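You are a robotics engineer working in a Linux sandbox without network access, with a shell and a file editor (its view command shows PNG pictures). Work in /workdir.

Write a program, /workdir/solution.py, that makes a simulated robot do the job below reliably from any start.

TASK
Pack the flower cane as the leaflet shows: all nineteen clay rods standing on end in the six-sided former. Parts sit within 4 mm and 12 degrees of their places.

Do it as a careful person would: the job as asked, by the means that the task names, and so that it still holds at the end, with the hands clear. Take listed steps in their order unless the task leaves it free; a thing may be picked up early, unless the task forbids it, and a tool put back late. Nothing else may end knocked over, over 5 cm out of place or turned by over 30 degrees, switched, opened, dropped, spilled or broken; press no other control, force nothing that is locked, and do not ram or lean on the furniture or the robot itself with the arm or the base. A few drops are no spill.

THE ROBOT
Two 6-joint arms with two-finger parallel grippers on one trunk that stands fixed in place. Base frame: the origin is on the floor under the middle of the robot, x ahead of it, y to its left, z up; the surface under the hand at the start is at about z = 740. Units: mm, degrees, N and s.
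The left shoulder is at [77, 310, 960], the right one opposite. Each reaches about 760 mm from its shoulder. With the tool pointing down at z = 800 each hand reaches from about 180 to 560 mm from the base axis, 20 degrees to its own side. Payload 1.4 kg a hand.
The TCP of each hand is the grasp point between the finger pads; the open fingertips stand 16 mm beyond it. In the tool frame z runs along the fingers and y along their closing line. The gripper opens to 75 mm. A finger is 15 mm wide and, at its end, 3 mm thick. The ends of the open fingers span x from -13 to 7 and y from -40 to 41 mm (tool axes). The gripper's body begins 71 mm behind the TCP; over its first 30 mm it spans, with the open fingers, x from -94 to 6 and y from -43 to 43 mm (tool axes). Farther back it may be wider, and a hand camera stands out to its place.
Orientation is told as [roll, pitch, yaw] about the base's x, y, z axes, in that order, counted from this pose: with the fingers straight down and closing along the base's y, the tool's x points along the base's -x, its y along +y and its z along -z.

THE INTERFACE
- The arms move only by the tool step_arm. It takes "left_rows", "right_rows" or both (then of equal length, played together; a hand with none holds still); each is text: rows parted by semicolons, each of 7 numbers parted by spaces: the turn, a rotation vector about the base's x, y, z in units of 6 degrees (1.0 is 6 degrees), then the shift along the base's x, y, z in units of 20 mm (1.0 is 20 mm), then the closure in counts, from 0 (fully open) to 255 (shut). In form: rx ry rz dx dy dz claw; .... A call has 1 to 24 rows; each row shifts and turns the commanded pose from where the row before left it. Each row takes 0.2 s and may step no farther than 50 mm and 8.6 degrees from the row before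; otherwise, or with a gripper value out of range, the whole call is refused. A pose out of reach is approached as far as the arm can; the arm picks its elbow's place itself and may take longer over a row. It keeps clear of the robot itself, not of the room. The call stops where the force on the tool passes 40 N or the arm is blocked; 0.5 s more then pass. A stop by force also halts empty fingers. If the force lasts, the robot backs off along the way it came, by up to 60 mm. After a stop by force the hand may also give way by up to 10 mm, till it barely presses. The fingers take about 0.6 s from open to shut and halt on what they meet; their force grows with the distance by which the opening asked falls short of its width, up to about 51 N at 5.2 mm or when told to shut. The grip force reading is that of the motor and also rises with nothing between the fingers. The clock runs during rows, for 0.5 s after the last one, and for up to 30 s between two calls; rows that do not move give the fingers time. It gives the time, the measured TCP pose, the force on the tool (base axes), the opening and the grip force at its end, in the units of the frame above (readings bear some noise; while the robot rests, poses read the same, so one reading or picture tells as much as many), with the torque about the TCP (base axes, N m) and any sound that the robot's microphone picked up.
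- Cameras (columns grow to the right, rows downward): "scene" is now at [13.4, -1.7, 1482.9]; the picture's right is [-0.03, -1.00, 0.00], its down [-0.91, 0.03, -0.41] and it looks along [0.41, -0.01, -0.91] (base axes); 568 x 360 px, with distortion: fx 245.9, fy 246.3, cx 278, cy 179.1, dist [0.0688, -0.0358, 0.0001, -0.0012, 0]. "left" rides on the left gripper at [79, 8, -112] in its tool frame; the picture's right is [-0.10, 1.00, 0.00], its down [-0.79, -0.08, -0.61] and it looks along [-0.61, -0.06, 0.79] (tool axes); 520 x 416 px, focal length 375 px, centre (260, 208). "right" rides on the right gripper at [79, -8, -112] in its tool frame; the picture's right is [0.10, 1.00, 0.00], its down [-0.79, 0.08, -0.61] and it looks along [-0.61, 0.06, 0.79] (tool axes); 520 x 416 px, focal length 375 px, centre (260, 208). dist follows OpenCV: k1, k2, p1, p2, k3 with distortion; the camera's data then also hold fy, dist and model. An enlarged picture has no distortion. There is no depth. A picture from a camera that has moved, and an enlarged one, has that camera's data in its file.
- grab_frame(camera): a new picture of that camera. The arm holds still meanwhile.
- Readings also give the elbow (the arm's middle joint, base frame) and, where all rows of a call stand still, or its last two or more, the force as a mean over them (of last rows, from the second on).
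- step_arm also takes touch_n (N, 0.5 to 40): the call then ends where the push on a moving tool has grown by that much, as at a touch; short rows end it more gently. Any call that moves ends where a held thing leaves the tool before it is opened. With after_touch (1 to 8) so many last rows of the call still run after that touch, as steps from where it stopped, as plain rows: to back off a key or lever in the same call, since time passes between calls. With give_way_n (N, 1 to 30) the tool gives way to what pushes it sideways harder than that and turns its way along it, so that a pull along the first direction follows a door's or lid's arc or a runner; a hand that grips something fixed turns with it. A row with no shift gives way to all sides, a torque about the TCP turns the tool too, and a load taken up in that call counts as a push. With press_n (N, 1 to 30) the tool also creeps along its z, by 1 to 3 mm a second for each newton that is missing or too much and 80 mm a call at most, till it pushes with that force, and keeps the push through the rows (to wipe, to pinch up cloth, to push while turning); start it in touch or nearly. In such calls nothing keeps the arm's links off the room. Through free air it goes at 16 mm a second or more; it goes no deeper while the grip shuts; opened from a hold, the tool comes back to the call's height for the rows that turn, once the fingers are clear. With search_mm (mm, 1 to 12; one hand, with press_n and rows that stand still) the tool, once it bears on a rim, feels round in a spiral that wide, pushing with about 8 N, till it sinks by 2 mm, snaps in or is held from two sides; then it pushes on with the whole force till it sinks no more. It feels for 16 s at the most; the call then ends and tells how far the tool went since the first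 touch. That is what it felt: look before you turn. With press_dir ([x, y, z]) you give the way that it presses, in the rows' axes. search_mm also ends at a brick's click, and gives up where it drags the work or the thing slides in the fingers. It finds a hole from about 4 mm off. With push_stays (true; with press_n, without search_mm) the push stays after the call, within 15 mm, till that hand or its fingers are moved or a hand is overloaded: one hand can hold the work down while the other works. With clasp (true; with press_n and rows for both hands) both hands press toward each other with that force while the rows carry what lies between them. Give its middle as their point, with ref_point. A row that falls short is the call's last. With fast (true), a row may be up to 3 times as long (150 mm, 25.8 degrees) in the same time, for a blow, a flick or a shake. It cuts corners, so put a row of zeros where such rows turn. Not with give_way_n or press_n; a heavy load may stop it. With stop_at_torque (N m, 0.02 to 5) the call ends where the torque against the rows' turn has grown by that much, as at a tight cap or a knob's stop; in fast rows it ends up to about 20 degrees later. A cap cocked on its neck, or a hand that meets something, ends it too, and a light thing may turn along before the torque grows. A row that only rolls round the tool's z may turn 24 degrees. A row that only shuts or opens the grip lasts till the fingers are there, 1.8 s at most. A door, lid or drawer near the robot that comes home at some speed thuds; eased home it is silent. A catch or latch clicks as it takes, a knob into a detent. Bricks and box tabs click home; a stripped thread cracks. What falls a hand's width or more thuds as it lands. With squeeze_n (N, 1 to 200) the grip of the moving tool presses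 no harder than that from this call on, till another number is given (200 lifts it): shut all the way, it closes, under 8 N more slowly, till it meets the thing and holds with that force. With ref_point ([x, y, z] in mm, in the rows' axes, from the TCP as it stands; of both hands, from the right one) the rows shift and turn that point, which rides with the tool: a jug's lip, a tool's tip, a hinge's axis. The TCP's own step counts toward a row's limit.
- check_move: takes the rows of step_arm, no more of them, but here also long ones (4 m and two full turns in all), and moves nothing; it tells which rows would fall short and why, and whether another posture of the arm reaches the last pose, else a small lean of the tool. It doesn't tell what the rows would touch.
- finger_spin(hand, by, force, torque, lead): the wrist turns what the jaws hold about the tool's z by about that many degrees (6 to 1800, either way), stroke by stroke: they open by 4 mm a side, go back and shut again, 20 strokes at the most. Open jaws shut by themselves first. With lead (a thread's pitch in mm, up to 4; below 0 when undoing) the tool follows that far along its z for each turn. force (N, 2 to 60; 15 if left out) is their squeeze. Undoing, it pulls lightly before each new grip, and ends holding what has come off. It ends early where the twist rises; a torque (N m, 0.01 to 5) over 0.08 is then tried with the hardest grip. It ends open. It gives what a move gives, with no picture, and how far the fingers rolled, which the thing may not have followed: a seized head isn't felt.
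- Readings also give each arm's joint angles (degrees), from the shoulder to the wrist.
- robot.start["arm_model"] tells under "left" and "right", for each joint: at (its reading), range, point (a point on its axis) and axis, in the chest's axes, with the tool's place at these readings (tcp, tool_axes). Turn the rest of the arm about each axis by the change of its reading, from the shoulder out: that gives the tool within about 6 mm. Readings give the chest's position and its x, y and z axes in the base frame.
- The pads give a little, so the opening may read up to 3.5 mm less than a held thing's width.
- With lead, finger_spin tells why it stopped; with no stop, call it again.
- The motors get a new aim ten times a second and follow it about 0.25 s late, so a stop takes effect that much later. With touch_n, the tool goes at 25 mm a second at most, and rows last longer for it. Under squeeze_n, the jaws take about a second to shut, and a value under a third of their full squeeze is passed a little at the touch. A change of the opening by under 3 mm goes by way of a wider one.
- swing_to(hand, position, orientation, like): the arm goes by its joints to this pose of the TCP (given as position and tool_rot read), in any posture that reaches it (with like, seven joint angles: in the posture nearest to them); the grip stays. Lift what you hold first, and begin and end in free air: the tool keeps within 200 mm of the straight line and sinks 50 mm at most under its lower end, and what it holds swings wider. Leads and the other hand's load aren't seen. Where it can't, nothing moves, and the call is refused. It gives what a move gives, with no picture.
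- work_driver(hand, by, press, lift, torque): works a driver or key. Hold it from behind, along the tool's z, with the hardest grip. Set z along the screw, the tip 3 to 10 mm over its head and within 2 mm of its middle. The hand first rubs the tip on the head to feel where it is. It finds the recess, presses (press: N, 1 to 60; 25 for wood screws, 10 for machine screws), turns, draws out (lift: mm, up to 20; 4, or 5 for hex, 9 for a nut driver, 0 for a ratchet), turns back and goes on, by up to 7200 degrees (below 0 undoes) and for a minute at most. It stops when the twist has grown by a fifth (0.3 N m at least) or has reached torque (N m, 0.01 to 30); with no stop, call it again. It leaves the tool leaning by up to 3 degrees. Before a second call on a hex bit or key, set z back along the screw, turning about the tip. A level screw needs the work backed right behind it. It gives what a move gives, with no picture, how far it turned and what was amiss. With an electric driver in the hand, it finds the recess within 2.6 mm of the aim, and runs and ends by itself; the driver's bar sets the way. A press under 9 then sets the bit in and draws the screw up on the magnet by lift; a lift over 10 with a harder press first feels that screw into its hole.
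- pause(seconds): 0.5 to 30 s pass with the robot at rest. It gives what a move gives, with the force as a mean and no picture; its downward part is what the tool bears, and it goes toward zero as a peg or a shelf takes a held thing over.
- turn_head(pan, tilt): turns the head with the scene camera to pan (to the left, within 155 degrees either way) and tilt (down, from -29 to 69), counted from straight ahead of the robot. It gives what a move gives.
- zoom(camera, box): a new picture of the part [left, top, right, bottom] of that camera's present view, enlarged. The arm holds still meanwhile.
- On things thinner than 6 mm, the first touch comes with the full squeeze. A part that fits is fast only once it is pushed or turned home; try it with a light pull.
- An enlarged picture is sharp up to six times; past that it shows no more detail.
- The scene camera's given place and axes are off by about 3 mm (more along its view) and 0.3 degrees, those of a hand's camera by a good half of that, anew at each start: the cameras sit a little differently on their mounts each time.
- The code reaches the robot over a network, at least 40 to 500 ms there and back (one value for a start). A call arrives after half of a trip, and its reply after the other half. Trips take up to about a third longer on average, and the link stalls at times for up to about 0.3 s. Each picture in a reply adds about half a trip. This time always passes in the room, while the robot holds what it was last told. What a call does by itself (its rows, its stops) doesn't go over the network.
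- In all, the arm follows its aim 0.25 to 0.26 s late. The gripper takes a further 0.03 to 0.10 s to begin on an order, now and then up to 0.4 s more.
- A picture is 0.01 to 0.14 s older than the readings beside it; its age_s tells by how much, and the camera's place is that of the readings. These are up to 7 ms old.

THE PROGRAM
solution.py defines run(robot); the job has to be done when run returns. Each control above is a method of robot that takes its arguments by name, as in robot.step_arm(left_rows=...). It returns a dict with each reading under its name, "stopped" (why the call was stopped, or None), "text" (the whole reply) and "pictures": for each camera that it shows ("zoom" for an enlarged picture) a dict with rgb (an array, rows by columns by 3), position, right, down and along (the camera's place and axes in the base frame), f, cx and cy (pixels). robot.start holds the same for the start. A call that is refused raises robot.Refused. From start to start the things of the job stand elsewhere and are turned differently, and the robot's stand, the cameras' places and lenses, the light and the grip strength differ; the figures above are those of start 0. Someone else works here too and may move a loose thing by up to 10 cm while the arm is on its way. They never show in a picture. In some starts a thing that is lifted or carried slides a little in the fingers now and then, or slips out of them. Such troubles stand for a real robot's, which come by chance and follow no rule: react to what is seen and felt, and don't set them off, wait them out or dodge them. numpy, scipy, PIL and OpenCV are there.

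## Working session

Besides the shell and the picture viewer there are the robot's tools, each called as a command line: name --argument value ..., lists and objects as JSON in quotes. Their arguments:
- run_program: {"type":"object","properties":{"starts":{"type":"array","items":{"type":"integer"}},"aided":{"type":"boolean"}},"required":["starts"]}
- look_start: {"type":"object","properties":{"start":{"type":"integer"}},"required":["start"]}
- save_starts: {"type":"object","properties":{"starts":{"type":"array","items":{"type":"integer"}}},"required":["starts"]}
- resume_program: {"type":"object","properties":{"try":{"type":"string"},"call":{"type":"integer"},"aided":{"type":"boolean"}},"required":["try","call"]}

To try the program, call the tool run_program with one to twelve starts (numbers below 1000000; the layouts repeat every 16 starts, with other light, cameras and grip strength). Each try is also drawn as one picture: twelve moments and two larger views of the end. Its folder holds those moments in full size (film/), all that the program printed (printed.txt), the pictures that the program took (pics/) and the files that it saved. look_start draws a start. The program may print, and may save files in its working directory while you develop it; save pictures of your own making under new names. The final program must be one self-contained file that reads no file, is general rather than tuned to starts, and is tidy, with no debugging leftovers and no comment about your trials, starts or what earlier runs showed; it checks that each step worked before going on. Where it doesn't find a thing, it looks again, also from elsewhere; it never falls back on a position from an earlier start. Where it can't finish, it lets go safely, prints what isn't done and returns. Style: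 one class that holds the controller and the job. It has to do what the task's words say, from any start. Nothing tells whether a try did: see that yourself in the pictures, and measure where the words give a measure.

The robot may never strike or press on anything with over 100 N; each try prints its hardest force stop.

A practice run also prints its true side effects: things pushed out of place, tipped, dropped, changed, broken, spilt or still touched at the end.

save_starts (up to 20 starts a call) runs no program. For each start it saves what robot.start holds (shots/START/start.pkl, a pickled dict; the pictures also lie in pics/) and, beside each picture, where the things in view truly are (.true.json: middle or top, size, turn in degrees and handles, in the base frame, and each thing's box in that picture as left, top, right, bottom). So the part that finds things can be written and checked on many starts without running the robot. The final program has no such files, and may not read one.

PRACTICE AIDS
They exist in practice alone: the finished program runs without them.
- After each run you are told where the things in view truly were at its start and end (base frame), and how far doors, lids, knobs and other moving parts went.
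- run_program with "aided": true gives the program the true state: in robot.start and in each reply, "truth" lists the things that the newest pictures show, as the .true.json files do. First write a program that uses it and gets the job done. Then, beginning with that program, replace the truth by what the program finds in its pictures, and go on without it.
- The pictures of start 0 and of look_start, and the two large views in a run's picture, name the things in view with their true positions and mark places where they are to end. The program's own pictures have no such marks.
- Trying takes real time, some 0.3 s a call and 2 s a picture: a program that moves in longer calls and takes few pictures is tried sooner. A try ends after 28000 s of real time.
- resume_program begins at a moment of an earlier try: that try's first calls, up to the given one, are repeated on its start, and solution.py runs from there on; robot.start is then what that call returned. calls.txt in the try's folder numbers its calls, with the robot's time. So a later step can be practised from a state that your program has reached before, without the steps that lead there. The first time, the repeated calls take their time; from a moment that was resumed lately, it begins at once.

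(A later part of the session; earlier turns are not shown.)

```bash
cd /workdir && cat src/a_geo.py
```

```text
"""Packs the flower cane: six fillers, six leaves, six petals and the centre, on end in the former.

The head's camera finds the former and the rods. The hands' cameras then measure each rod before it is
taken, as it is held and once it is packed, and they correct the arms' readings against the former. A
rod that lies, or is turned so that one grip won't do, is first put down on the table and taken anew.

Units are mm and degrees. A pose is a 4 x 4 matrix. The hand frame has the tool's axes and its
origin midway between the fingertips.
"""
import itertools
import math
from types import SimpleNamespace as Record

import cv2
import numpy as np
from scipy.spatial import ConvexHull
from scipy.spatial.transform import Rotation

# ---------------------------------------------------------------- poses

UP = np.array([0., 0., 1.])


def pose(rotation=None, position=(0., 0., 0.)):
    rotation = np.eye(3) if rotation is None else np.asarray(rotation)
    T = np.zeros(np.broadcast_shapes(rotation.shape[:-2], np.shape(position)[:-1]) + (4, 4))
    T[..., :3, :3], T[..., :3, 3], T[..., 3, 3] = rotation, position, 1
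    return T


def shift(x=0., y=0., z=0.):
    return pose(None, (x, y, z))


def spin(axis, degrees):
    """Rotation matrices about the x (0), y (1) or z (2) axis."""
    a = np.radians(degrees)
    i, j = (axis + 1) % 3, (axis + 2) % 3
    R = np.zeros(np.shape(a) + (3, 3))
    R[..., axis, axis] = 1
    R[..., i, i] = R[..., j, j] = np.cos(a)
    R[..., j, i], R[..., i, j] = np.sin(a), -np.sin(a)
    return R


def turned(vector):
    return Rotation.from_rotvec(vector, degrees=True).as_matrix()


def turn_of(R):
    return Rotation.from_matrix(R).as_rotvec(degrees=True)


def invert(T):
    Rt = np.swapaxes(T[..., :3, :3], -1, -2)
    return pose(Rt, -(Rt @ T[..., :3, 3:])[..., 0])


def carry(T, points):
    return points @ np.swapaxes(T[..., :3, :3], -1, -2) + (T[..., None, :3, 3] if T.ndim > 2 else T[:3, 3])


def difference(A, B):
    """The shift and the turn that take pose B to pose A."""
    return np.concatenate([A[..., :3, 3] - B[..., :3, 3],
                           turn_of(A[..., :3, :3] @ np.swapaxes(B[..., :3, :3], -1, -2))], -1)


def nudged(T, step):
    return pose(turned(step[..., 3:]) @ T[..., :3, :3], T[..., :3, 3] + step[..., :3])


def heading(T):
    return math.degrees(math.atan2(T[1, 0] - T[0, 1], T[0, 0] + T[1, 1]))


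def unit(v):
    return v / np.maximum(np.linalg.norm(v, axis=-1, keepdims=True), 1e-9)


def apart(A, B):
    """Level distance between two poses."""
    return np.linalg.norm(A[..., :2, 3] - B[..., :2, 3], axis=-1)


# ---------------------------------------------------------------- shapes

OUTLINE, CREASE, PRINT = range(3)
KINDS = ("filler", "leaf", "petal", "centre")
NO_CLAY = len(KINDS)
TABLE_Z, TILE_Z, FLOOR_Z = 740., 746., 748.
HALF, CHAMFER = 17., 1.2
WALL_INNER, WALL_OUTER, WALL_HEIGHT, PLATE = 45.2, 53.1, 15.85, 74.6
CARD_HEIGHT, CARD_LEAN = 304., 26.


def normals(polygon):
    sides = np.roll(polygon, -1, 0) - polygon
    return unit(np.c_[sides[:, 1], -sides[:, 0]])


def inset(polygon, by):
    n = normals(polygon)
    m = np.roll(n, 1, 0)
    return polygon - by * (n + m) / (1 + (n * m).sum(1))[:, None]


def bevelled(polygon, by=.53):
    along = unit(np.roll(polygon, -1, 0) - polygon)
    return np.stack([polygon - by * np.roll(along, 1, 0), polygon + by * along], 1).reshape(-1, 2)


def mirrored(half):
    half = np.array(half, float)
    other = half[::-1] * [1, -1]
    return np.vstack([half, other[other[:, 1] != 0]])


def regular(radius, count):
    return radius * spin(2, np.arange(count) * 360 / count)[:, :2, 0]


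def dotted(polygon, step):
    """Points all round a polygon."""
    return np.vstack([np.linspace(a, b, math.ceil(np.linalg.norm(b - a) / step), endpoint=False)
                      for a, b in zip(polygon, np.roll(polygon, -1, 0))])


def at_height(polygon, z):
    return np.c_[polygon, np.full(len(polygon), z)]


def prism(polygon, low, high):
    return np.vstack([at_height(polygon, low), at_height(polygon, high)])


def box(low, high):
    return np.array(list(itertools.product(*zip(low, high))), float)


def faces(corners):
    planes = ConvexHull(corners).equations
    return planes[np.unique(planes.round(3), axis=0, return_index=True)[1]]


def edge_marks(a, b, face1, face2, side, sort, step, trim=0.):
    """Points on an edge. A row holds the point, the edge's direction, the normals of its two faces,
    the direction to its outer (or brighter) side, and its sort."""
    length = np.linalg.norm(b - a)
    count = max(1, round((length - 2 * trim) / step))
    spots = length / 2 + (np.arange(count) - (count - 1) / 2) * (length - 2 * trim) / count
    return [np.r_[a + unit(b - a) * s, unit(b - a), face1, face2, side, sort] for s in spots]


def shape(marks, solids, clay=NO_CLAY, **more):
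    """A thing that can be tracked. Its marks also name their clay and the solid that they lie on."""
    tags = np.tile([clay, -1 if clay == NO_CLAY else 0], (len(marks), 1))
    return Record(marks=np.c_[np.array(marks), tags], solids=solids, **more)


def former_shape():
    inner, outer = (regular(a / math.cos(math.pi / 6), 6) for a in (WALL_INNER, WALL_OUTER))
    h, c = WALL_HEIGHT, 1.5
    marks, solids = [], []
    for i in range(6):
        ends = [i, (i + 1) % 6]
        wall = np.vstack([outer[ends], inner[ends[::-1]]])
        solids.append(faces(np.vstack([prism(wall, 0, h - c), at_height(inset(wall, c), h)])))
        for ring, sign in ((outer, 1), (inner, -1)):
            n = sign * spin(2, 60 * i + 30)[:, 0]
            a, b = at_height(ring[ends], 0)
            slope, low, top = unit(n + UP), UP * (h - c), UP * h - n * c
            marks += edge_marks(a, b, n, -UP, n, OUTLINE, 2.5, 2)
            marks += edge_marks(a + low, b + low, n, slope, n, CREASE, 2.5, 2)
            marks += edge_marks(a + top, b + top, slope, UP, n, OUTLINE, 2.5, 3)
    w = PLATE - .3
    for R in spin(2, np.arange(4) * 90):
        marks += edge_marks(R @ [w, -w, -.3], R @ [w, w, -.3], R[:, 0], UP, R[:, 0], OUTLINE, 3, 4)
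    return shape(marks, solids, skin=at_height(np.vstack([dotted(inner, 5), dotted(outer, 5)]), h))


def rod_shape(kind, section, grips, rests, lines=(), rings=()):
    """A rod about its middle, with +x outward in the cane. Lines (ends, half width) are dark, and rings
    (middle, radius, +1 if bright inside) are printed on both ends. A grip is (closing direction, x, y,
    cost); a rest is the direction of a side that the rod can lie on."""
    waist, cap = section, inset(section, CHAMFER)
    if len(section) < 12:
        waist, cap = bevelled(waist), bevelled(cap)
    n = at_height(normals(waist), 0)
    marks = []
    for i, corner in enumerate(at_height(waist, 0)):
        reach = UP * (HALF - CHAMFER)
        marks += edge_marks(corner - reach, corner + reach, n[i - 1], n[i], n[i - 1] + n[i], OUTLINE, 1.8, .5)
    for end in (UP, -UP):
        low, top = at_height(waist, end[2] * (HALF - CHAMFER)), at_height(cap, end[2] * HALF)
        for i in range(len(waist)):
            j, slope = (i + 1) % len(waist), unit(n[i] + end)
            if np.linalg.norm(low[j] - low[i]) > 1.5:
                marks += edge_marks(low[i], low[j], n[i], slope, n[i] + slope, OUTLINE, 1.8, .3)
                marks += edge_marks(top[i], top[j], slope, end, slope + end, OUTLINE, 1.8, .3)
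        for x0, y0, x1, y1, width in lines:
            for flip in (1, -1) if y1 else (1,):
                a, b = at_height([(x0, flip * y0), (x1, flip * y1)], end[2] * HALF)
                for side in np.outer((1, -1), np.cross(UP, unit(b - a))):
                    marks += edge_marks(a + side * width, b + side * width, end, end, side, PRINT, 1.8)
        for x, y, radius, bright in rings:
            for R in spin(2, np.arange(12) * 30):
                point = [x, y, 0] + end * HALF + radius * R[:, 0]
                marks.append(np.r_[point, R[:, 1], end, end, -bright * R[:, 0], PRINT])
    corners = np.vstack([prism(waist, CHAMFER - HALF, HALF - CHAMFER), prism(cap, -HALF, HALF)])
    skin = np.vstack([at_height(dotted(waist, 4), z) for z in (-HALF, -6, 6, HALF)]
                     + [prism(.4 * section, -HALF, HALF)])
    return shape(marks, [faces(prism(section, -HALF, HALF))], KINDS.index(kind),
                 section=waist, corners=corners, skin=skin, grips=grips, rests=rests)


FORMER = former_shape()
RODS = {
    "filler": rod_shape(
        "filler", mirrored([(7.21, 22.72), (-7.21, 6.39)]),
        grips=[(0, 0, 0, 0), (90, 6.8, 0, 3)], rests=[0, 180, 138.6, -138.6],
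        rings=[(3.14, 9.05, 2.04, 1), (3.14, -9.05, 2.04, 1), (-2.01, 0, 2.04, 1)]),
    "leaf": rod_shape(
        "leaf", mirrored([(13.47, 1.954), (-7.56, 9.02), (-13.47, 0)]),
        grips=[(0, 0, 0, 0), (71.4, -4, -.8, .3), (-71.4, -4, .8, .3)], rests=[71.4, -71.4, 146.8, -146.8],
        lines=[(-9, 0, 10.5, 0, .42)] + [(5.389 * k - 9.97, 1.2, 5.389 * k - 10.755 + .655 * y, y, .337)
                                         for k, y in enumerate((6, 4.8, 3.4, 2.1))]),
    "petal": rod_shape(
        "petal", mirrored([(9.63, 6.31), (0.01, 11.15), (-9.63, 5.59)]),
        grips=[(0, 0, 0, 0), (61.6, 0, .2, .3), (-61.6, 0, -.2, .3)], rests=[0, 180, 63.3, -63.3, 120, -120],
        lines=[(-6.87, 0, 3.6, 0, .28), (-6.87, 1.7, 2.13, 3.05, .28), (-6.87, 3.5, .43, 6.08, .28)]),
    "centre": rod_shape(
        "centre", regular(9.66, 24),
        grips=[(a, 0, 0, 0) for a in range(0, 180, 15)], rests=[0],
        rings=[(0, 0, 2.65, -1), (0, 0, 5.37, 1), (0, 0, 7.27, -1)]),
}
END_OVER_END = pose(spin(0, 180))


def joined(parts):
    """One rigid shape from (shape, pose) pairs."""
    marks, solids = [], []
    for part, T in parts:
        m = part.marks.copy()
        m[:, :15] = (m[:, :15].reshape(-1, 3) @ T[:3, :3].T).reshape(-1, 15)
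        m[:, :3] += T[:3, 3]
        m[m[:, 17] >= 0, 17] += len(solids)
        marks.append(m)
        solids += [planes @ invert(T) for planes in part.solids]
    return Record(marks=np.vstack(marks), solids=solids)


def resting(kind, side, yaw=0., x=0., y=0., ground=0.):
    """The pose of a rod that stands on end (side is None) or lies on the side in that direction."""
    R = spin(2, yaw) if side is None else spin(2, yaw) @ spin(1, 90) @ spin(2, -side)
    return pose(R, (x, y, ground - (RODS[kind].corners @ R[2]).min()))


def stands(T):
    return abs(T[2, 2]) > .9


def right_way_up(T):
    return T @ END_OVER_END if T[2, 2] < 0 else T


def tilt_of(T):
    return math.degrees(math.acos(min(abs(T[2, 2]), 1)))


def heights(kind, T):
    """The lowest and the highest point of a rod."""
    z = carry(T, RODS[kind].corners)[:, 2]
    return z.min(), z.max()


# The hand: the pad's outline (x, z), and the convex pieces of a finger, the body and the camera.
PAD = np.array([(5.5, 0), (-5.5, 0), (-16.7, -13.4), (-23.3, -26), (7.4, -26)])
FINGER = [np.array([(x, y, z) for x, z in PAD for y in (0, 3.2 - .18 * z)]),
          np.vstack([box((-23.3, 0, -26), (7.4, 7.9, -26)), box((-41, 0, -58), (10, 28, -58))]),
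          np.vstack([box((-41, 0, -58), (10, 28, -58)), box((-56, 0, -86), (10, 30, -86))])]
BODY = [box((-95, -45, -116), (8, 45, -84)), box((-95, -52, -220), (25, 52, -116))]
CAMERA = box((-24, -24, -30), (24, 24, 2))


def finger_corners(gap):
    return [(piece + [0, gap / 2, 0]) * [1, sign, 1] for piece in FINGER for sign in (1, -1)]


def fingers_shape(gap):
    """The edges that the dark fingertips show to the hand's camera."""
    edges = [((5.5, 0, 0), (-5.5, 0, 0), (0, -1, 0)), ((-5.5, 0, 0), (-16.7, 0, -13.4), (0, -1, 0)),
             ((5.5, 3.1, -1), (5, 7.6, -24), (0, 1, 0)), ((5.5, 0, 0), (5.5, 1, 0), (1, 0, 1))]
    marks, facing = [], unit(np.array([1., 0, -1]))
    for sign, (a, b, side) in itertools.product((1, -1), np.array(edges, float)):
        flip, out = np.array([1, sign, 1]), np.array([0, gap / 2, 0])
        marks += edge_marks((a + out) * flip, (b + out) * flip, facing, facing, side * flip, PRINT, 1.5)
    return shape(marks, [])


def slot_poses():
    """Where each rod belongs in the former's frame, in the leaflet's order."""
    rings = (("filler", 37.5, 30, 6), ("leaf", 37.4, 0, 6), ("petal", 20.2, 30, 6), ("centre", 0, 0, 1))
    return [(kind, pose(spin(2, first + 60 * k)) @ shift(radius, 0, HALF))
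            for kind, radius, first, count in rings for k in range(count)]


def room_around(kind, T, others, offsets):
    """The free play of an upright rod at T, shifted by each offset along its own x and y, among the
    other (kind, pose) rods and the walls. All poses are in the former's frame."""
    def outline(k, P):
        return carry(P, at_height(RODS[k].section, 0))[:, :2]

    own, moves = outline(kind, T), offsets @ T[:2, :2].T
    walls = normals(regular(1, 6))
    room = (WALL_INNER - (own @ walls.T).max(0) - moves @ walls.T).min(1)
    for other in itertools.starmap(outline, others):
        sense = [np.sign(np.linalg.det([p[1] - p[0], p[2] - p[1]])) for p in (own, other)]
        axes = np.vstack([sense[0] * normals(own), -sense[1] * normals(other)])
        room = np.minimum(room, ((other @ axes.T).min(0) - (own @ axes.T).max(0) - moves @ axes.T).max(1))
    return room
```

```bash
cd /workdir && cat src/b_vis.py
```

```text
# ---------------------------------------------------------------- pictures

def tints(colours):
    """Red over green and blue over green, in logarithms."""
    level = np.log(colours + 12.)
    return level[..., 0] - level[..., 1], level[..., 2] - level[..., 1]


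def is_white(colours):
    red, blue = tints(colours)
    return (blue - red > -.27) & (colours[..., 1] > 85)


def is_wood(colours):
    red, blue = tints(colours)
    return (red > .07) & (red < .5) & (blue < -.17) & (blue > -.8) & (colours[..., 1] > 60)


def colour_gains(view):
    """Channel gains that give the table's wood its usual tint, judged where it isn't overexposed."""
    table = np.stack(np.meshgrid(np.arange(230, 660, 3.), np.arange(-500, 500, 3.), [TABLE_Z]), -1)[:, :, 0]
    spots = shows(view, table)
    colours = sample(view.image, spots)[within(view, spots, 2)]
    wood = colours[is_wood(colours) & (colours[:, 1] > 75) & (colours.max(1) < 243)]
    if len(wood) < 500:
        return np.ones(3)
    red, blue = np.median(tints(wood), 1)
    return np.exp(np.clip([.16 - red, 0, -.33 - blue], -.07, .07) * [1, 1, .6])


def clay_maps(image):
    """How surely each pixel shows each kind of clay, from 0 to 1."""
    red, blue = tints(image)
    margins = [np.minimum(np.minimum(-red - .05, blue + .1), blue - red - .1) / .07,
               np.minimum(np.minimum(-red - .12, -blue - .3), .65 * red - blue + .05) / .1,
               np.minimum(red - .05, blue + .3 * red - .1) / .09,
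               np.minimum(red - .05, -.8 * red - blue - .5) / .15]
    return np.clip(.5 + np.stack(margins, -1) / 2, 0, 1).astype(np.float32)


def make_view(picture, gains):
    """A picture with its lens, its camera's pose, and the solids (camera frame) that block its sight."""
    u, _, vt = np.linalg.svd(np.array([picture["right"], picture["down"], picture["along"]]).T)
    image = cv2.GaussianBlur(np.float32(np.minimum(picture["rgb"] * gains, 255 * gains.min())), (0, 0), .6)
    return Record(pose=pose(u @ vt, picture["position"]), image=image, clay=clay_maps(image),
                  focal=np.array([picture["f"], picture.get("fy", picture["f"])]),
                  centre=np.array([picture["cx"], picture["cy"]]) - .5,
                  dist=np.array(picture.get("dist", np.zeros(5)), float),
                  size=np.array(image.shape[1::-1]), blockers=[], covered=np.zeros(image.shape[:2], np.uint8))


def pixels(view, points):
    """Where points of the camera's frame show."""
    p = points[..., :2] / np.maximum(points[..., 2:], 1e-3)
    if view.dist.any():
        k1, k2, p1, p2, k3 = view.dist
        r, x, y = np.minimum((p * p).sum(-1, keepdims=True), 2.2), p[..., :1], p[..., 1:]
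        p = p * (1 + r * (k1 + r * (k2 + r * k3))) + np.concatenate(
            [2 * p1 * x * y + p2 * (r + 2 * x * x), p1 * (r + 2 * y * y) + 2 * p2 * x * y], -1)
    return p * view.focal + view.centre


def shows(view, points):
    """Where points of the base frame show."""
    return pixels(view, carry(invert(view.pose), np.asarray(points, float)))


def ray(view, pixel):
    """The direction (camera frame) in which a pixel looks."""
    direction = np.r_[(pixel - view.centre) / view.focal, 1]
    for _ in range(6):
        direction[:2] += (pixel - pixels(view, direction)) / view.focal
    return unit(direction)


def on_level(view, pixel, z):
    direction = view.pose[:3, :3] @ ray(view, pixel)
    return view.pose[:3, 3] + direction * (z - view.pose[2, 3]) / min(direction[2], -.05)


def within(view, spots, margin=0):
    return ((spots >= margin) & (spots <= view.size - 1 - margin)).all(-1)


def sample(image, spots, border=cv2.BORDER_REPLICATE):
    spots = spots.astype(np.float32)
    return cv2.remap(image, spots[..., 0], spots[..., 1], cv2.INTER_LINEAR, borderMode=border)


def paint(canvas, spots, value=1):
    hull = cv2.convexHull(np.int32(np.clip(spots, -2000, 2000) * 16))
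    return cv2.fillConvexPoly(canvas, hull, value, shift=4)


def block(view, corners):
    """Notes a convex solid (camera frame) that hides what lies behind it."""
    view.blockers.append(faces(corners))
    paint(view.covered, pixels(view, corners))


def hidden(planes, eye, points, margin):
    a = planes[:, :3] @ eye + planes[:, 3] - margin
    b = points @ planes[:, :3].T + planes[:, 3] - margin
    t = a / np.where(a == b, 1e-9, a - b)
    enters = np.where((a > 0) & (b <= 0), t, 0).max(1)
    leaves = np.where((a <= 0) & (b > 0), t, 1).min(1)
    return ~((a > 0) & (b > 0)).any(1) & (enters < leaves)


def visible_marks(view, thing, T, others=()):
    """The marks of a thing at T (camera frame) that can be seen past the other solids (same frame)."""
    m, eye = thing.marks, invert(T)[:3, 3]
    sight = unit(eye - m[:, :3])
    a, b = (sight * m[:, 6:9]).sum(1), (sight * m[:, 9:12]).sum(1)
    sharp = a * view.focal[0] / T[2, 3] > .9
    facing = np.select([m[:, 15] == OUTLINE, m[:, 15] == CREASE], [a * b < 0, np.maximum(a, b) > 0], (a > .25) & sharp)
    points = carry(T, m[:, :3])
    m = m[facing & (points[:, 2] > 20) & within(view, pixels(view, points), 4)]
    for k, planes in enumerate(thing.solids):
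        m = m[(m[:, 17] == k) | ~hidden(planes, eye, m[:, :3], -.05)]
    for planes, margin in [(p, .8) for p in view.blockers] + [(p, -.2) for p in others]:
        m = m[~hidden(planes, np.zeros(3), carry(T, m[:, :3]), margin)]
    return m


def projected(view, marks, T):
    """The marks' pixels, and the directions across them toward their outer side."""
    points = carry(T, marks[:, :3])
    spots = pixels(view, points)
    along, side = (pixels(view, points + .1 * marks[:, k:k + 3] @ T[:3, :3].T) - spots for k in (3, 12))
    across = unit(np.c_[along[:, 1], -along[:, 0]])
    return spots, across * np.where((across * side).sum(1) < 0, -1, 1)[:, None]


def profiles(image, spots, across, radius):
    line = spots[:, None] + np.arange(-radius, radius + 1)[:, None] * across[:, None]
    along = np.c_[-across[:, 1], across[:, 0]][:, None]
    return sum(sample(image, line + k * along) for k in (-1.2, 0, 1.2)) / 3


def find_edges(view, marks, spots, across, radius):
    """How far across each mark the nearest fitting edge lies, and how much it can be trusted."""
    colour = profiles(view.image, spots, across, radius + 2)
    slope = (colour[:, 2:] - colour[:, :-2]) / 2
    is_print = marks[:, 15] == PRINT
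    strength = np.where(is_print[:, None], slope.sum(2) / math.sqrt(3), np.linalg.norm(slope, axis=2))
    middle = strength[:, 1:-1]
    score = middle * ((middle >= strength[:, 2:]) & (middle > strength[:, :-2]))
    rows = np.flatnonzero((marks[:, 16] != NO_CLAY) & ~is_print)
    if len(rows):
        clays = profiles(view.clay, spots[rows], across[rows], radius + 3)
        clay = clays[np.arange(len(rows)), :, np.int_(marks[rows, 16])]
        score[rows] *= clay[:, :-6] * (1 - clay[:, 6:])
    steps = np.arange(-radius, radius + 1)
    k = np.argmax(np.minimum(score, 25 + .3 * score) * np.exp(-.6 * (steps / radius) ** 2), 1)
    i = np.arange(len(k))
    a, b, c = strength[i, k], strength[i, k + 1], strength[i, k + 2]
    offset = steps[k] + np.clip(.5 * (a - c) / np.minimum(a - 2 * b + c, -1e-6), -1, 1)
    return offset, np.clip((score[i, k] - 2) / 10, 0, 1)


def firmness(mm, degrees):
    """The information matrix of a pose that is known to within these bounds."""
    return np.diag(1 / np.r_[np.ones(3) * mm, np.ones(3) * degrees] ** 2)


def both(R):
    return np.kron(np.eye(2), R)


def track(view, thing, T, prior, radii, others=(), anchor=None):
    """Fits a thing's pose to the picture's edges. The pose, and the prior information that ties it to the
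    anchor, are in the base frame. Gives the pose, the picture's information on it, and the share and the
    count of the visible marks that were met."""
    back, axes = invert(view.pose), both(view.pose[:3, :3])
    T, anchor = back @ T, back @ (T if anchor is None else anchor)
    prior, others = axes.T @ prior @ axes, [planes @ view.pose for planes in others]
    for stage, radius in enumerate(radii):
        if stage in (0, len(radii) - 2):
            marks = visible_marks(view, thing, T, others)
        if len(marks) < 12:
            return Record(pose=view.pose @ T, information=np.zeros((6, 6)), support=0., count=0, visible=0)
        spots, across = projected(view, marks, T)
        offset, trust = find_edges(view, marks, spots, across, radius)
        if radius > 1.2 * view.focal[0] / T[2, 3]:
            trust = trust * np.where((marks[:, 15] == PRINT) & (marks[:, 16] != NO_CLAY), .2, 1)
        found, lens = spots + offset[:, None] * across, across * view.focal
        for step in range(5):
            points = carry(T, marks[:, :3])
            gradient = np.c_[lens, -(lens * points[:, :2]).sum(1) / points[:, 2]] / points[:, 2:]
            J = np.c_[gradient, np.radians(np.cross(points - T[:3, 3], gradient))]
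            miss = ((found - pixels(view, points)) * across).sum(1)
            scale = max(.45 * radius * .72 ** step, .4)
            weight = trust / (1 + (miss / scale) ** 2) ** 2 / (3 * scale ** 2)
            information = J.T @ (J * weight[:, None])
            T = nudged(T, np.linalg.solve(information + prior, J.T @ (weight * miss) + prior @ difference(anchor, T)))
    met = (np.abs(miss) < max(.8, .2 * view.focal[0] / T[2, 3])) & (trust > 0)
    return Record(pose=view.pose @ T, information=axes @ information @ axes.T,
                  support=met.mean(), count=met.sum(), visible=len(met))


def slid_to(view, T, pixel):
    """A pose (camera frame) swung about the camera so that its origin shows at the pixel."""
    axis = np.cross(unit(T[:3, 3]), ray(view, pixel))
    return pose(turned(np.degrees(axis))) @ T


def spot_former(view):
    """Finds the bright hexagon on its dark plate in a view of the whole table."""
    xs, ys = np.arange(200, 760, 2.), np.arange(-450, 450, 2.)
    grid = np.stack(np.meshgrid(xs, ys, [FLOOR_Z + 12], indexing="ij"), -1)[:, :, 0]
    level = np.log(sample(view.image, shows(view, grid)).mean(2) + 10)
    patch = np.stack(np.meshgrid(*[np.arange(-88, 89, 2.)] * 2, indexing="ij"), -1)
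    found = []
    for yaw in range(-45, 45, 5):
        local = patch @ spin(2, yaw)[:2, :2]
        radius = (local @ normals(regular(1, 6)).T).max(2)
        wall, plate = (radius > 46) & (radius < 52), (radius > 58) & (np.abs(local).max(2) < 66)
        score = cv2.filter2D(level, -1, np.float32(wall / wall.sum() - plate / plate.sum()))
        i, j = np.unravel_index(score.argmax(), score.shape)
        found.append((score[i, j], pose(spin(2, yaw), (xs[i], ys[j], FLOOR_Z))))
    return max(found, key=lambda f: f[0])


def match_edges(view, thing, guesses, reach, others=()):
    """Slides each guess (base frame) by up to so many pixels to where its marks lie on the picture's edges.
    Gives the poses, best first."""
    level = np.log(view.image.mean(2) + 15)
    slopes = [cv2.GaussianBlur(cv2.Sobel(level, cv2.CV_32F, *d), (0, 0), 1.5) for d in ((1, 0), (0, 1))]
    moves = np.stack(np.meshgrid(*[np.arange(-reach, reach + 1, 2.)] * 2), -1).reshape(-1, 1, 2)
    others, found = [planes @ view.pose for planes in others], []
    for T in invert(view.pose) @ np.array(guesses):
        marks = visible_marks(view, thing, T, others)
        marks = marks[::1 + len(marks) // 300]
        if len(marks) >= 12:
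            spots, across = projected(view, marks, T)
            slope = sum(sample(g, spots + moves, cv2.BORDER_CONSTANT) * n for g, n in zip(slopes, across.T))
            score = np.clip(np.where(marks[:, 15] == PRINT, slope, np.abs(slope)), -1.2, 1.2).sum(1) / (len(marks) + 15)
            found.append((score.max(), view.pose @ slid_to(view, T, pixels(view, T[:3, 3]) + moves[score.argmax(), 0])))
    return [T for _, T in sorted(found, key=lambda f: -f[0])]


def lock_on(view, thing, T, reach):
    """A first pose for tracking a level thing that may show up to so many pixels from where it is expected."""
    sight = T[:3, 3] - view.pose[:3, 3]
    guesses = [pose(spin(2, angle * reach / 8) @ T[:3, :3], T[:3, 3] + sight * depth * reach / 1000)
               for angle in np.linspace(-1, 1, 7) for depth in (-1, 0, 1)]
    return (match_edges(view, thing, guesses, reach) + [T])[0]


def grounded(view, kind, T, ground):
    """A rod's pose, moved along the line of sight until it touches the ground."""
    return pose(T[:3, :3], on_level(view, shows(view, T[:3, 3]), T[2, 3] + ground - heights(kind, T)[0]))


def clay_patch(view, kind):
    """+1 where the kind's clay shows, -1 where something else does, and 0 where the hand is in the way."""
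    return (2 * view.clay[..., KINDS.index(kind)] - 1) * (1 - view.covered)


def match_outlines(view, evidence, kind, guesses, reach):
    """Slides each guess (base frame) by up to reach mm to where its silhouette takes in the most clay.
    Gives (area in mm2, share of the silhouette, pose), best first."""
    back = invert(view.pose)
    middle = (back @ guesses[0])[:3, 3]
    grain = .7 * view.focal[0] / middle[2]
    half, slack = 52, math.ceil(reach / .7)
    origin = pixels(view, middle)
    steps = np.arange(-half - slack, half + slack + 1) * grain
    patch = sample(cv2.blur(evidence, (math.ceil(grain) | 1,) * 2), origin + np.stack(np.meshgrid(steps, steps), -1),
                   cv2.BORDER_CONSTANT)
    patch = cv2.morphologyEx(patch, cv2.MORPH_CLOSE, np.ones((3, 3)))
    moves = np.stack(np.meshgrid(*[np.arange(-slack, slack + 1)] * 2), -1)
    toll = np.where(np.linalg.norm(moves, axis=2) > slack, 1e4, 0)
    found = []
    for guess in guesses:
        T = back @ guess
        spots = (pixels(view, carry(T, RODS[kind].corners)) - origin) / grain + half
        inside = cv2.resize(paint(np.zeros((6 * half + 3,) * 2, np.float32), 3 * spots + 1), (2 * half + 1,) * 2,
                            interpolation=cv2.INTER_AREA)
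        rim = cv2.dilate(inside, np.ones((5, 5))) - inside
        score = cv2.matchTemplate(patch, inside - .5 * rim, cv2.TM_CCORR) - .5 * rim.sum() - toll
        k = np.unravel_index(score.argmax(), score.shape)
        direction = ray(view, pixels(view, T[:3, 3]) + moves[k] * grain)
        T = pose(T[:3, :3], direction * T[2, 3] / direction[2])
        found.append((.49 * score[k], score[k] / inside.sum(), view.pose @ T))
    return sorted(found, key=lambda f: -f[0])


def pale_inward(view, kind, T, expected):
    """A rod's pose, put right if it is a petal's. Its outline is much the same after each sixth of a turn, but the
    purple of its end face deepens outward. Where that face is hardly seen, the expected pose decides."""
    if kind != "petal":
        return T
    eye, disc = carry(invert(T), view.pose[:3, 3]), np.vstack([regular(r, 6 * r) for r in range(1, 8)])
    spots = shows(view, carry(T, at_height(disc, HALF * np.sign(eye[2]))))[None]
    red, green, blue = sample(view.image, spots)[0].T + 2
    seen = within(view, spots[0]) & (sample(view.covered, spots)[0] == 0)
    slope = np.linalg.lstsq(np.c_[disc, np.ones(len(disc))][seen], np.log((red + blue) / green)[seen], rcond=None)[0]
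    trust = np.clip(10 * (abs(eye[2]) - HALF) / np.linalg.norm(eye) - 1, 0, 1) * (seen.mean() > .6)
    x, y = trust * slope[:2] + .007 * (invert(T) @ expected)[:2, 0]
    return T @ pose(spin(2, 60 * round(math.degrees(math.atan2(y, x)) / 60)))


def rest_poses(kind, x, y, ground, lying=True):
    yaws = [0] if kind == "centre" else range(0, 360, 10)
    poses = [resting(kind, None, yaw, x, y, ground) for yaw in yaws]
    if lying:
        sides = [side for side in RODS[kind].rests if side >= 0]
        poses += [resting(kind, side, yaw, x, y, ground) for side in sides
                  for yaw in range(0, 180 if side in (0, 180) else 360, 12)]
    return poses


def fit_resting(view, kind, guesses, reach, others):
    """The fits of a rod that rests level, from among the guesses, best first."""
    ranked = match_outlines(view, clay_patch(view, kind), kind, guesses, reach)
    tried, fits = [], []
    for area, share, T in ranked:
        if len(tried) == 6 or area < .85 * ranked[0][0] or share < .2:
            break
        if all(np.linalg.norm(turn_of(T[:3, :3] @ other[:3, :3].T)) >= 22 for other in tried):
            tried.append(T)
            prior = firmness(6, [1, 1, 1 if kind == "centre" and stands(T) else 10])
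            fit = track(view, RODS[kind], T, prior, (7, 5, 3, 2, 2), others)
            fit.pose = pose(spin(2, heading(fit.pose @ invert(T))) @ T[:3, :3], fit.pose[:3, 3])
            fit.score = fit.support + area / ranked[0][0]
            fits.append(fit)
    return sorted(fits, key=lambda fit: -fit.score)


def fit_askew(view, evidence, kind, places, reach, others):
    """The best fit of a rod near one of the places, turned in any way."""
    leans = [(tilt, yaw) for tilt in range(0, 90, 18)
             for yaw in np.linspace(0, 360, min(1 + tilt // 3, 18), endpoint=False)]
    leans += [(90, yaw) for yaw in range(0, 180, 18)]
    turns = [spin(2, yaw) @ spin(1, tilt) @ spin(2, twist - yaw) for tilt, yaw in leans
             for twist in (range(0, 360, 24) if kind != "centre" else [0])]
    ranked = [found for place in places
              for found in match_outlines(view, evidence, kind, pose(turns, place), reach)[:40]]
    fits = [track(view, RODS[kind], T, firmness(12, 12), (14, 10, 7, 5, 3, 2, 2), others) for _, _, T in ranked]
    return max(fits, key=lambda fit: fit.support * fit.count / (fit.count + 20))


def overlap(kind, T, solids):
    """How deep a rod at this pose would reach into other solids."""
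    points = carry(T, RODS[kind].skin)
    return max([0] + [-(points @ planes[:, :3].T + planes[:, 3]).max(1).min() for planes in solids])


def fit_packed(view, kind, T, place, others):
    """The fit of a rod in the former that stood at T, and may since have shifted, turned or tipped inward."""
    fits = [track(view, RODS[kind], T, firmness(1.5, [1, 1, 4]), (8, 5, 3, 2), others)]
    if (fits[0].support < .65 or tilt_of(T) > 4) and fits[0].visible >= 40:
        leans = [(0, 0)] + list(itertools.product((8, 16, 24, 32), (-50, -25, 0, 25, 50)))
        guesses = [place @ pose(spin(2, way) @ spin(1, -lean) @ spin(2, yaw - way)) for lean, way in leans
                   for yaw in (range(-28, 29, 7) if kind != "centre" else [0])]
        guesses = [guess @ shift(-.25 * tilt_of(guess)) for guess in guesses]
        reach = round(6 * view.focal[0] / np.linalg.norm(view.pose[:3, 3] - T[:3, 3]))
        starts = match_edges(view, RODS[kind], guesses, reach, others)
        for start in starts[:6] + [start for start in starts[6:] if tilt_of(start) < 4][:2]:
            prior = firmness(1.5, [1, 1, 4] if tilt_of(start) < 4 else 5)
            fits.append(track(view, RODS[kind], start, prior, (5, 3, 2, 2), others))
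    return max(fits, key=lambda fit: fit.support * fit.count / (fit.count + 10) - .004 * min(tilt_of(fit.pose), 12)
               - .1 * max(overlap(kind, fit.pose, others) - 1, 0) * (tilt_of(fit.pose) > 4))


def convincing(fit):
    return fit.support > .45 and fit.count > 20


def ground_under(view, x, y):
    ring = at_height(regular(20, 24) + [x, y], TILE_Z)
    colours = sample(view.image, shows(view, ring)[None])
    return TILE_Z if is_white(colours).sum() > is_wood(colours).sum() else TABLE_Z


def blobs_of(evidence, least):
    """The middles of the patches of clay with at least so many pixels, largest first."""
    mask = cv2.morphologyEx(np.uint8(evidence > 0), cv2.MORPH_CLOSE, np.ones((3, 3)))
    _, _, stats, middles = cv2.connectedComponentsWithStats(cv2.morphologyEx(mask, cv2.MORPH_OPEN, np.ones((5, 5))))
    return [middles[k] for k in 1 + np.argsort(-stats[1:, 4]) if stats[k, 4] >= least]


def spot_rods(view, kind, ignore):
    """The rods of one kind in an enlarged view of the table, as (fit, pose)."""
    evidence = np.where(ignore, -1, clay_patch(view, kind)).astype(np.float32)
    found = []
    for _ in range(14):
        blobs = cv2.morphologyEx(np.uint8(evidence > 0), cv2.MORPH_CLOSE, np.ones((3, 3)))
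        count, labels, stats, middles = cv2.connectedComponentsWithStats(blobs)
        if count < 2 or stats[1:, 4].max() < 60:
            break
        k = 1 + stats[1:, 4].argmax()
        x, y, _ = on_level(view, middles[k], TILE_Z + HALF)
        scale = view.focal[0] / carry(invert(view.pose), np.array([x, y, TILE_Z]))[2]
        corners = np.array([stats[k, :2], stats[k, :2] + stats[k, 2:4]])
        on_table = 150 < x < 800 and abs(y) < 750
        if not (on_table and 200 < stats[k, 4] / scale ** 2 < 4500 and within(view, corners, 2).all()):
            evidence[labels == k] = -1
            continue
        ground = ground_under(view, x, y)
        x, y, _ = on_level(view, middles[k], ground + HALF - 3)
        guesses = rest_poses(kind, x, y, ground)
        ranked = match_outlines(view, evidence, kind, guesses, 6 + max(0, stats[k, 2:4].max() / scale - 45) / 2)
        _, fit, T = max(ranked, key=lambda match: match[0] / ranked[0][0] + .04 * stands(match[2]))
        T = grounded(view, kind, pale_inward(view, kind, T, T), ground)
        found.append((fit, T))
        taken = paint(np.zeros_like(blobs), shows(view, carry(T, RODS[kind].corners)))
        evidence[cv2.dilate(taken, np.ones((3, 3))) > 0] = -1
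        if fit < .3:
            evidence[labels == k] = -1
    return found


def spot_leaflets(view):
    """The corners (base frame) of the white cards that lean back at the table's far side."""
    def outlines(mask, width):
        return cv2.findContours(cv2.morphologyEx(mask, cv2.MORPH_OPEN, np.ones((width, width))),
                                cv2.RETR_EXTERNAL, cv2.CHAIN_APPROX_NONE)[0]

    white, cards = np.uint8(is_white(view.image)), []
    for contour in outlines(cv2.drawContours(0 * white, outlines(white, 2), -1, 1, cv2.FILLED), 11):
        if cv2.contourArea(contour) < 2000:
            continue
        quad = cv2.approxPolyN(contour, 4)[0].astype(float)
        quad = quad[np.argsort(quad[:, 1])]
        feet = np.array([on_level(view, p, TABLE_Z + 1) for p in sorted(quad[2:], key=lambda p: p[0])])
        if not 480 < feet[:, 0].min() < 1000 or on_level(view, quad[:2].mean(0), TABLE_Z)[0] < feet[:, 0].mean() + 300:
            continue
        back, lean = np.cross(UP, unit(feet[1] - feet[0])), math.radians(CARD_LEAN)
        cards.append(np.vstack([feet, feet + CARD_HEIGHT * (UP * math.cos(lean) + back * math.sin(lean))]))
    return cards


def card_points(card):
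    """Points all over a leaflet, but for its foot."""
    u, v = (a.reshape(-1, 1) for a in np.meshgrid(np.linspace(-.02, 1.02, 24), np.linspace(.06, 1, 20)))
    return card[0] + u * (card[1] - card[0]) + v * (card[2] - card[0])


def spot_barrels(view, former):
    """Points round each of the extruder's green parts, which are taken to stand as tall as its barrel."""
    red, blue = tints(view.image)
    _, labels, stats, _ = cv2.connectedComponentsWithStats(np.uint8((red < -.3) & (blue < 0)))
    barrels = []
    for k in 1 + np.flatnonzero(stats[1:, 4] > 100):
        spots = np.argwhere(labels == k)[:, ::-1]
        feet = np.array([on_level(view, spot, TABLE_Z + 12) for spot in spots[::3]])
        foot = feet[np.linalg.norm(feet - view.pose[:3, 3], axis=1).argmin()]
        middle = foot[:2] + 12 * unit(foot[:2] - view.pose[:2, 3])
        bluer_than_leaves = np.median((blue - .9 * red)[labels == k]) > 0
        if bluer_than_leaves and np.linalg.norm(middle - former[:2, 3]) > 1.5 * PLATE:
            barrels.append(np.vstack([at_height(regular(20, 10) + middle, foot[2] + z) for z in range(0, 141, 14)]))
    return barrels


def level_spots(view, former):
    """Places on the bare table between the arms where a rod can be stood."""
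    spots = []
    for x, y in itertools.product(range(210, 480, 40), range(-280, 281, 40)):
        disc = np.vstack([at_height(regular(r, 16) + [x, y], TABLE_Z) for r in (6, 18, 30, 40)])
        clear = np.abs(carry(invert(former), np.array([x, y, FLOOR_Z]))).max() > PLATE + 45
        if clear and is_wood(sample(view.image, shows(view, disc)[None])).all():
            spots.append(np.array([x, y, TABLE_Z]))
    return spots
```

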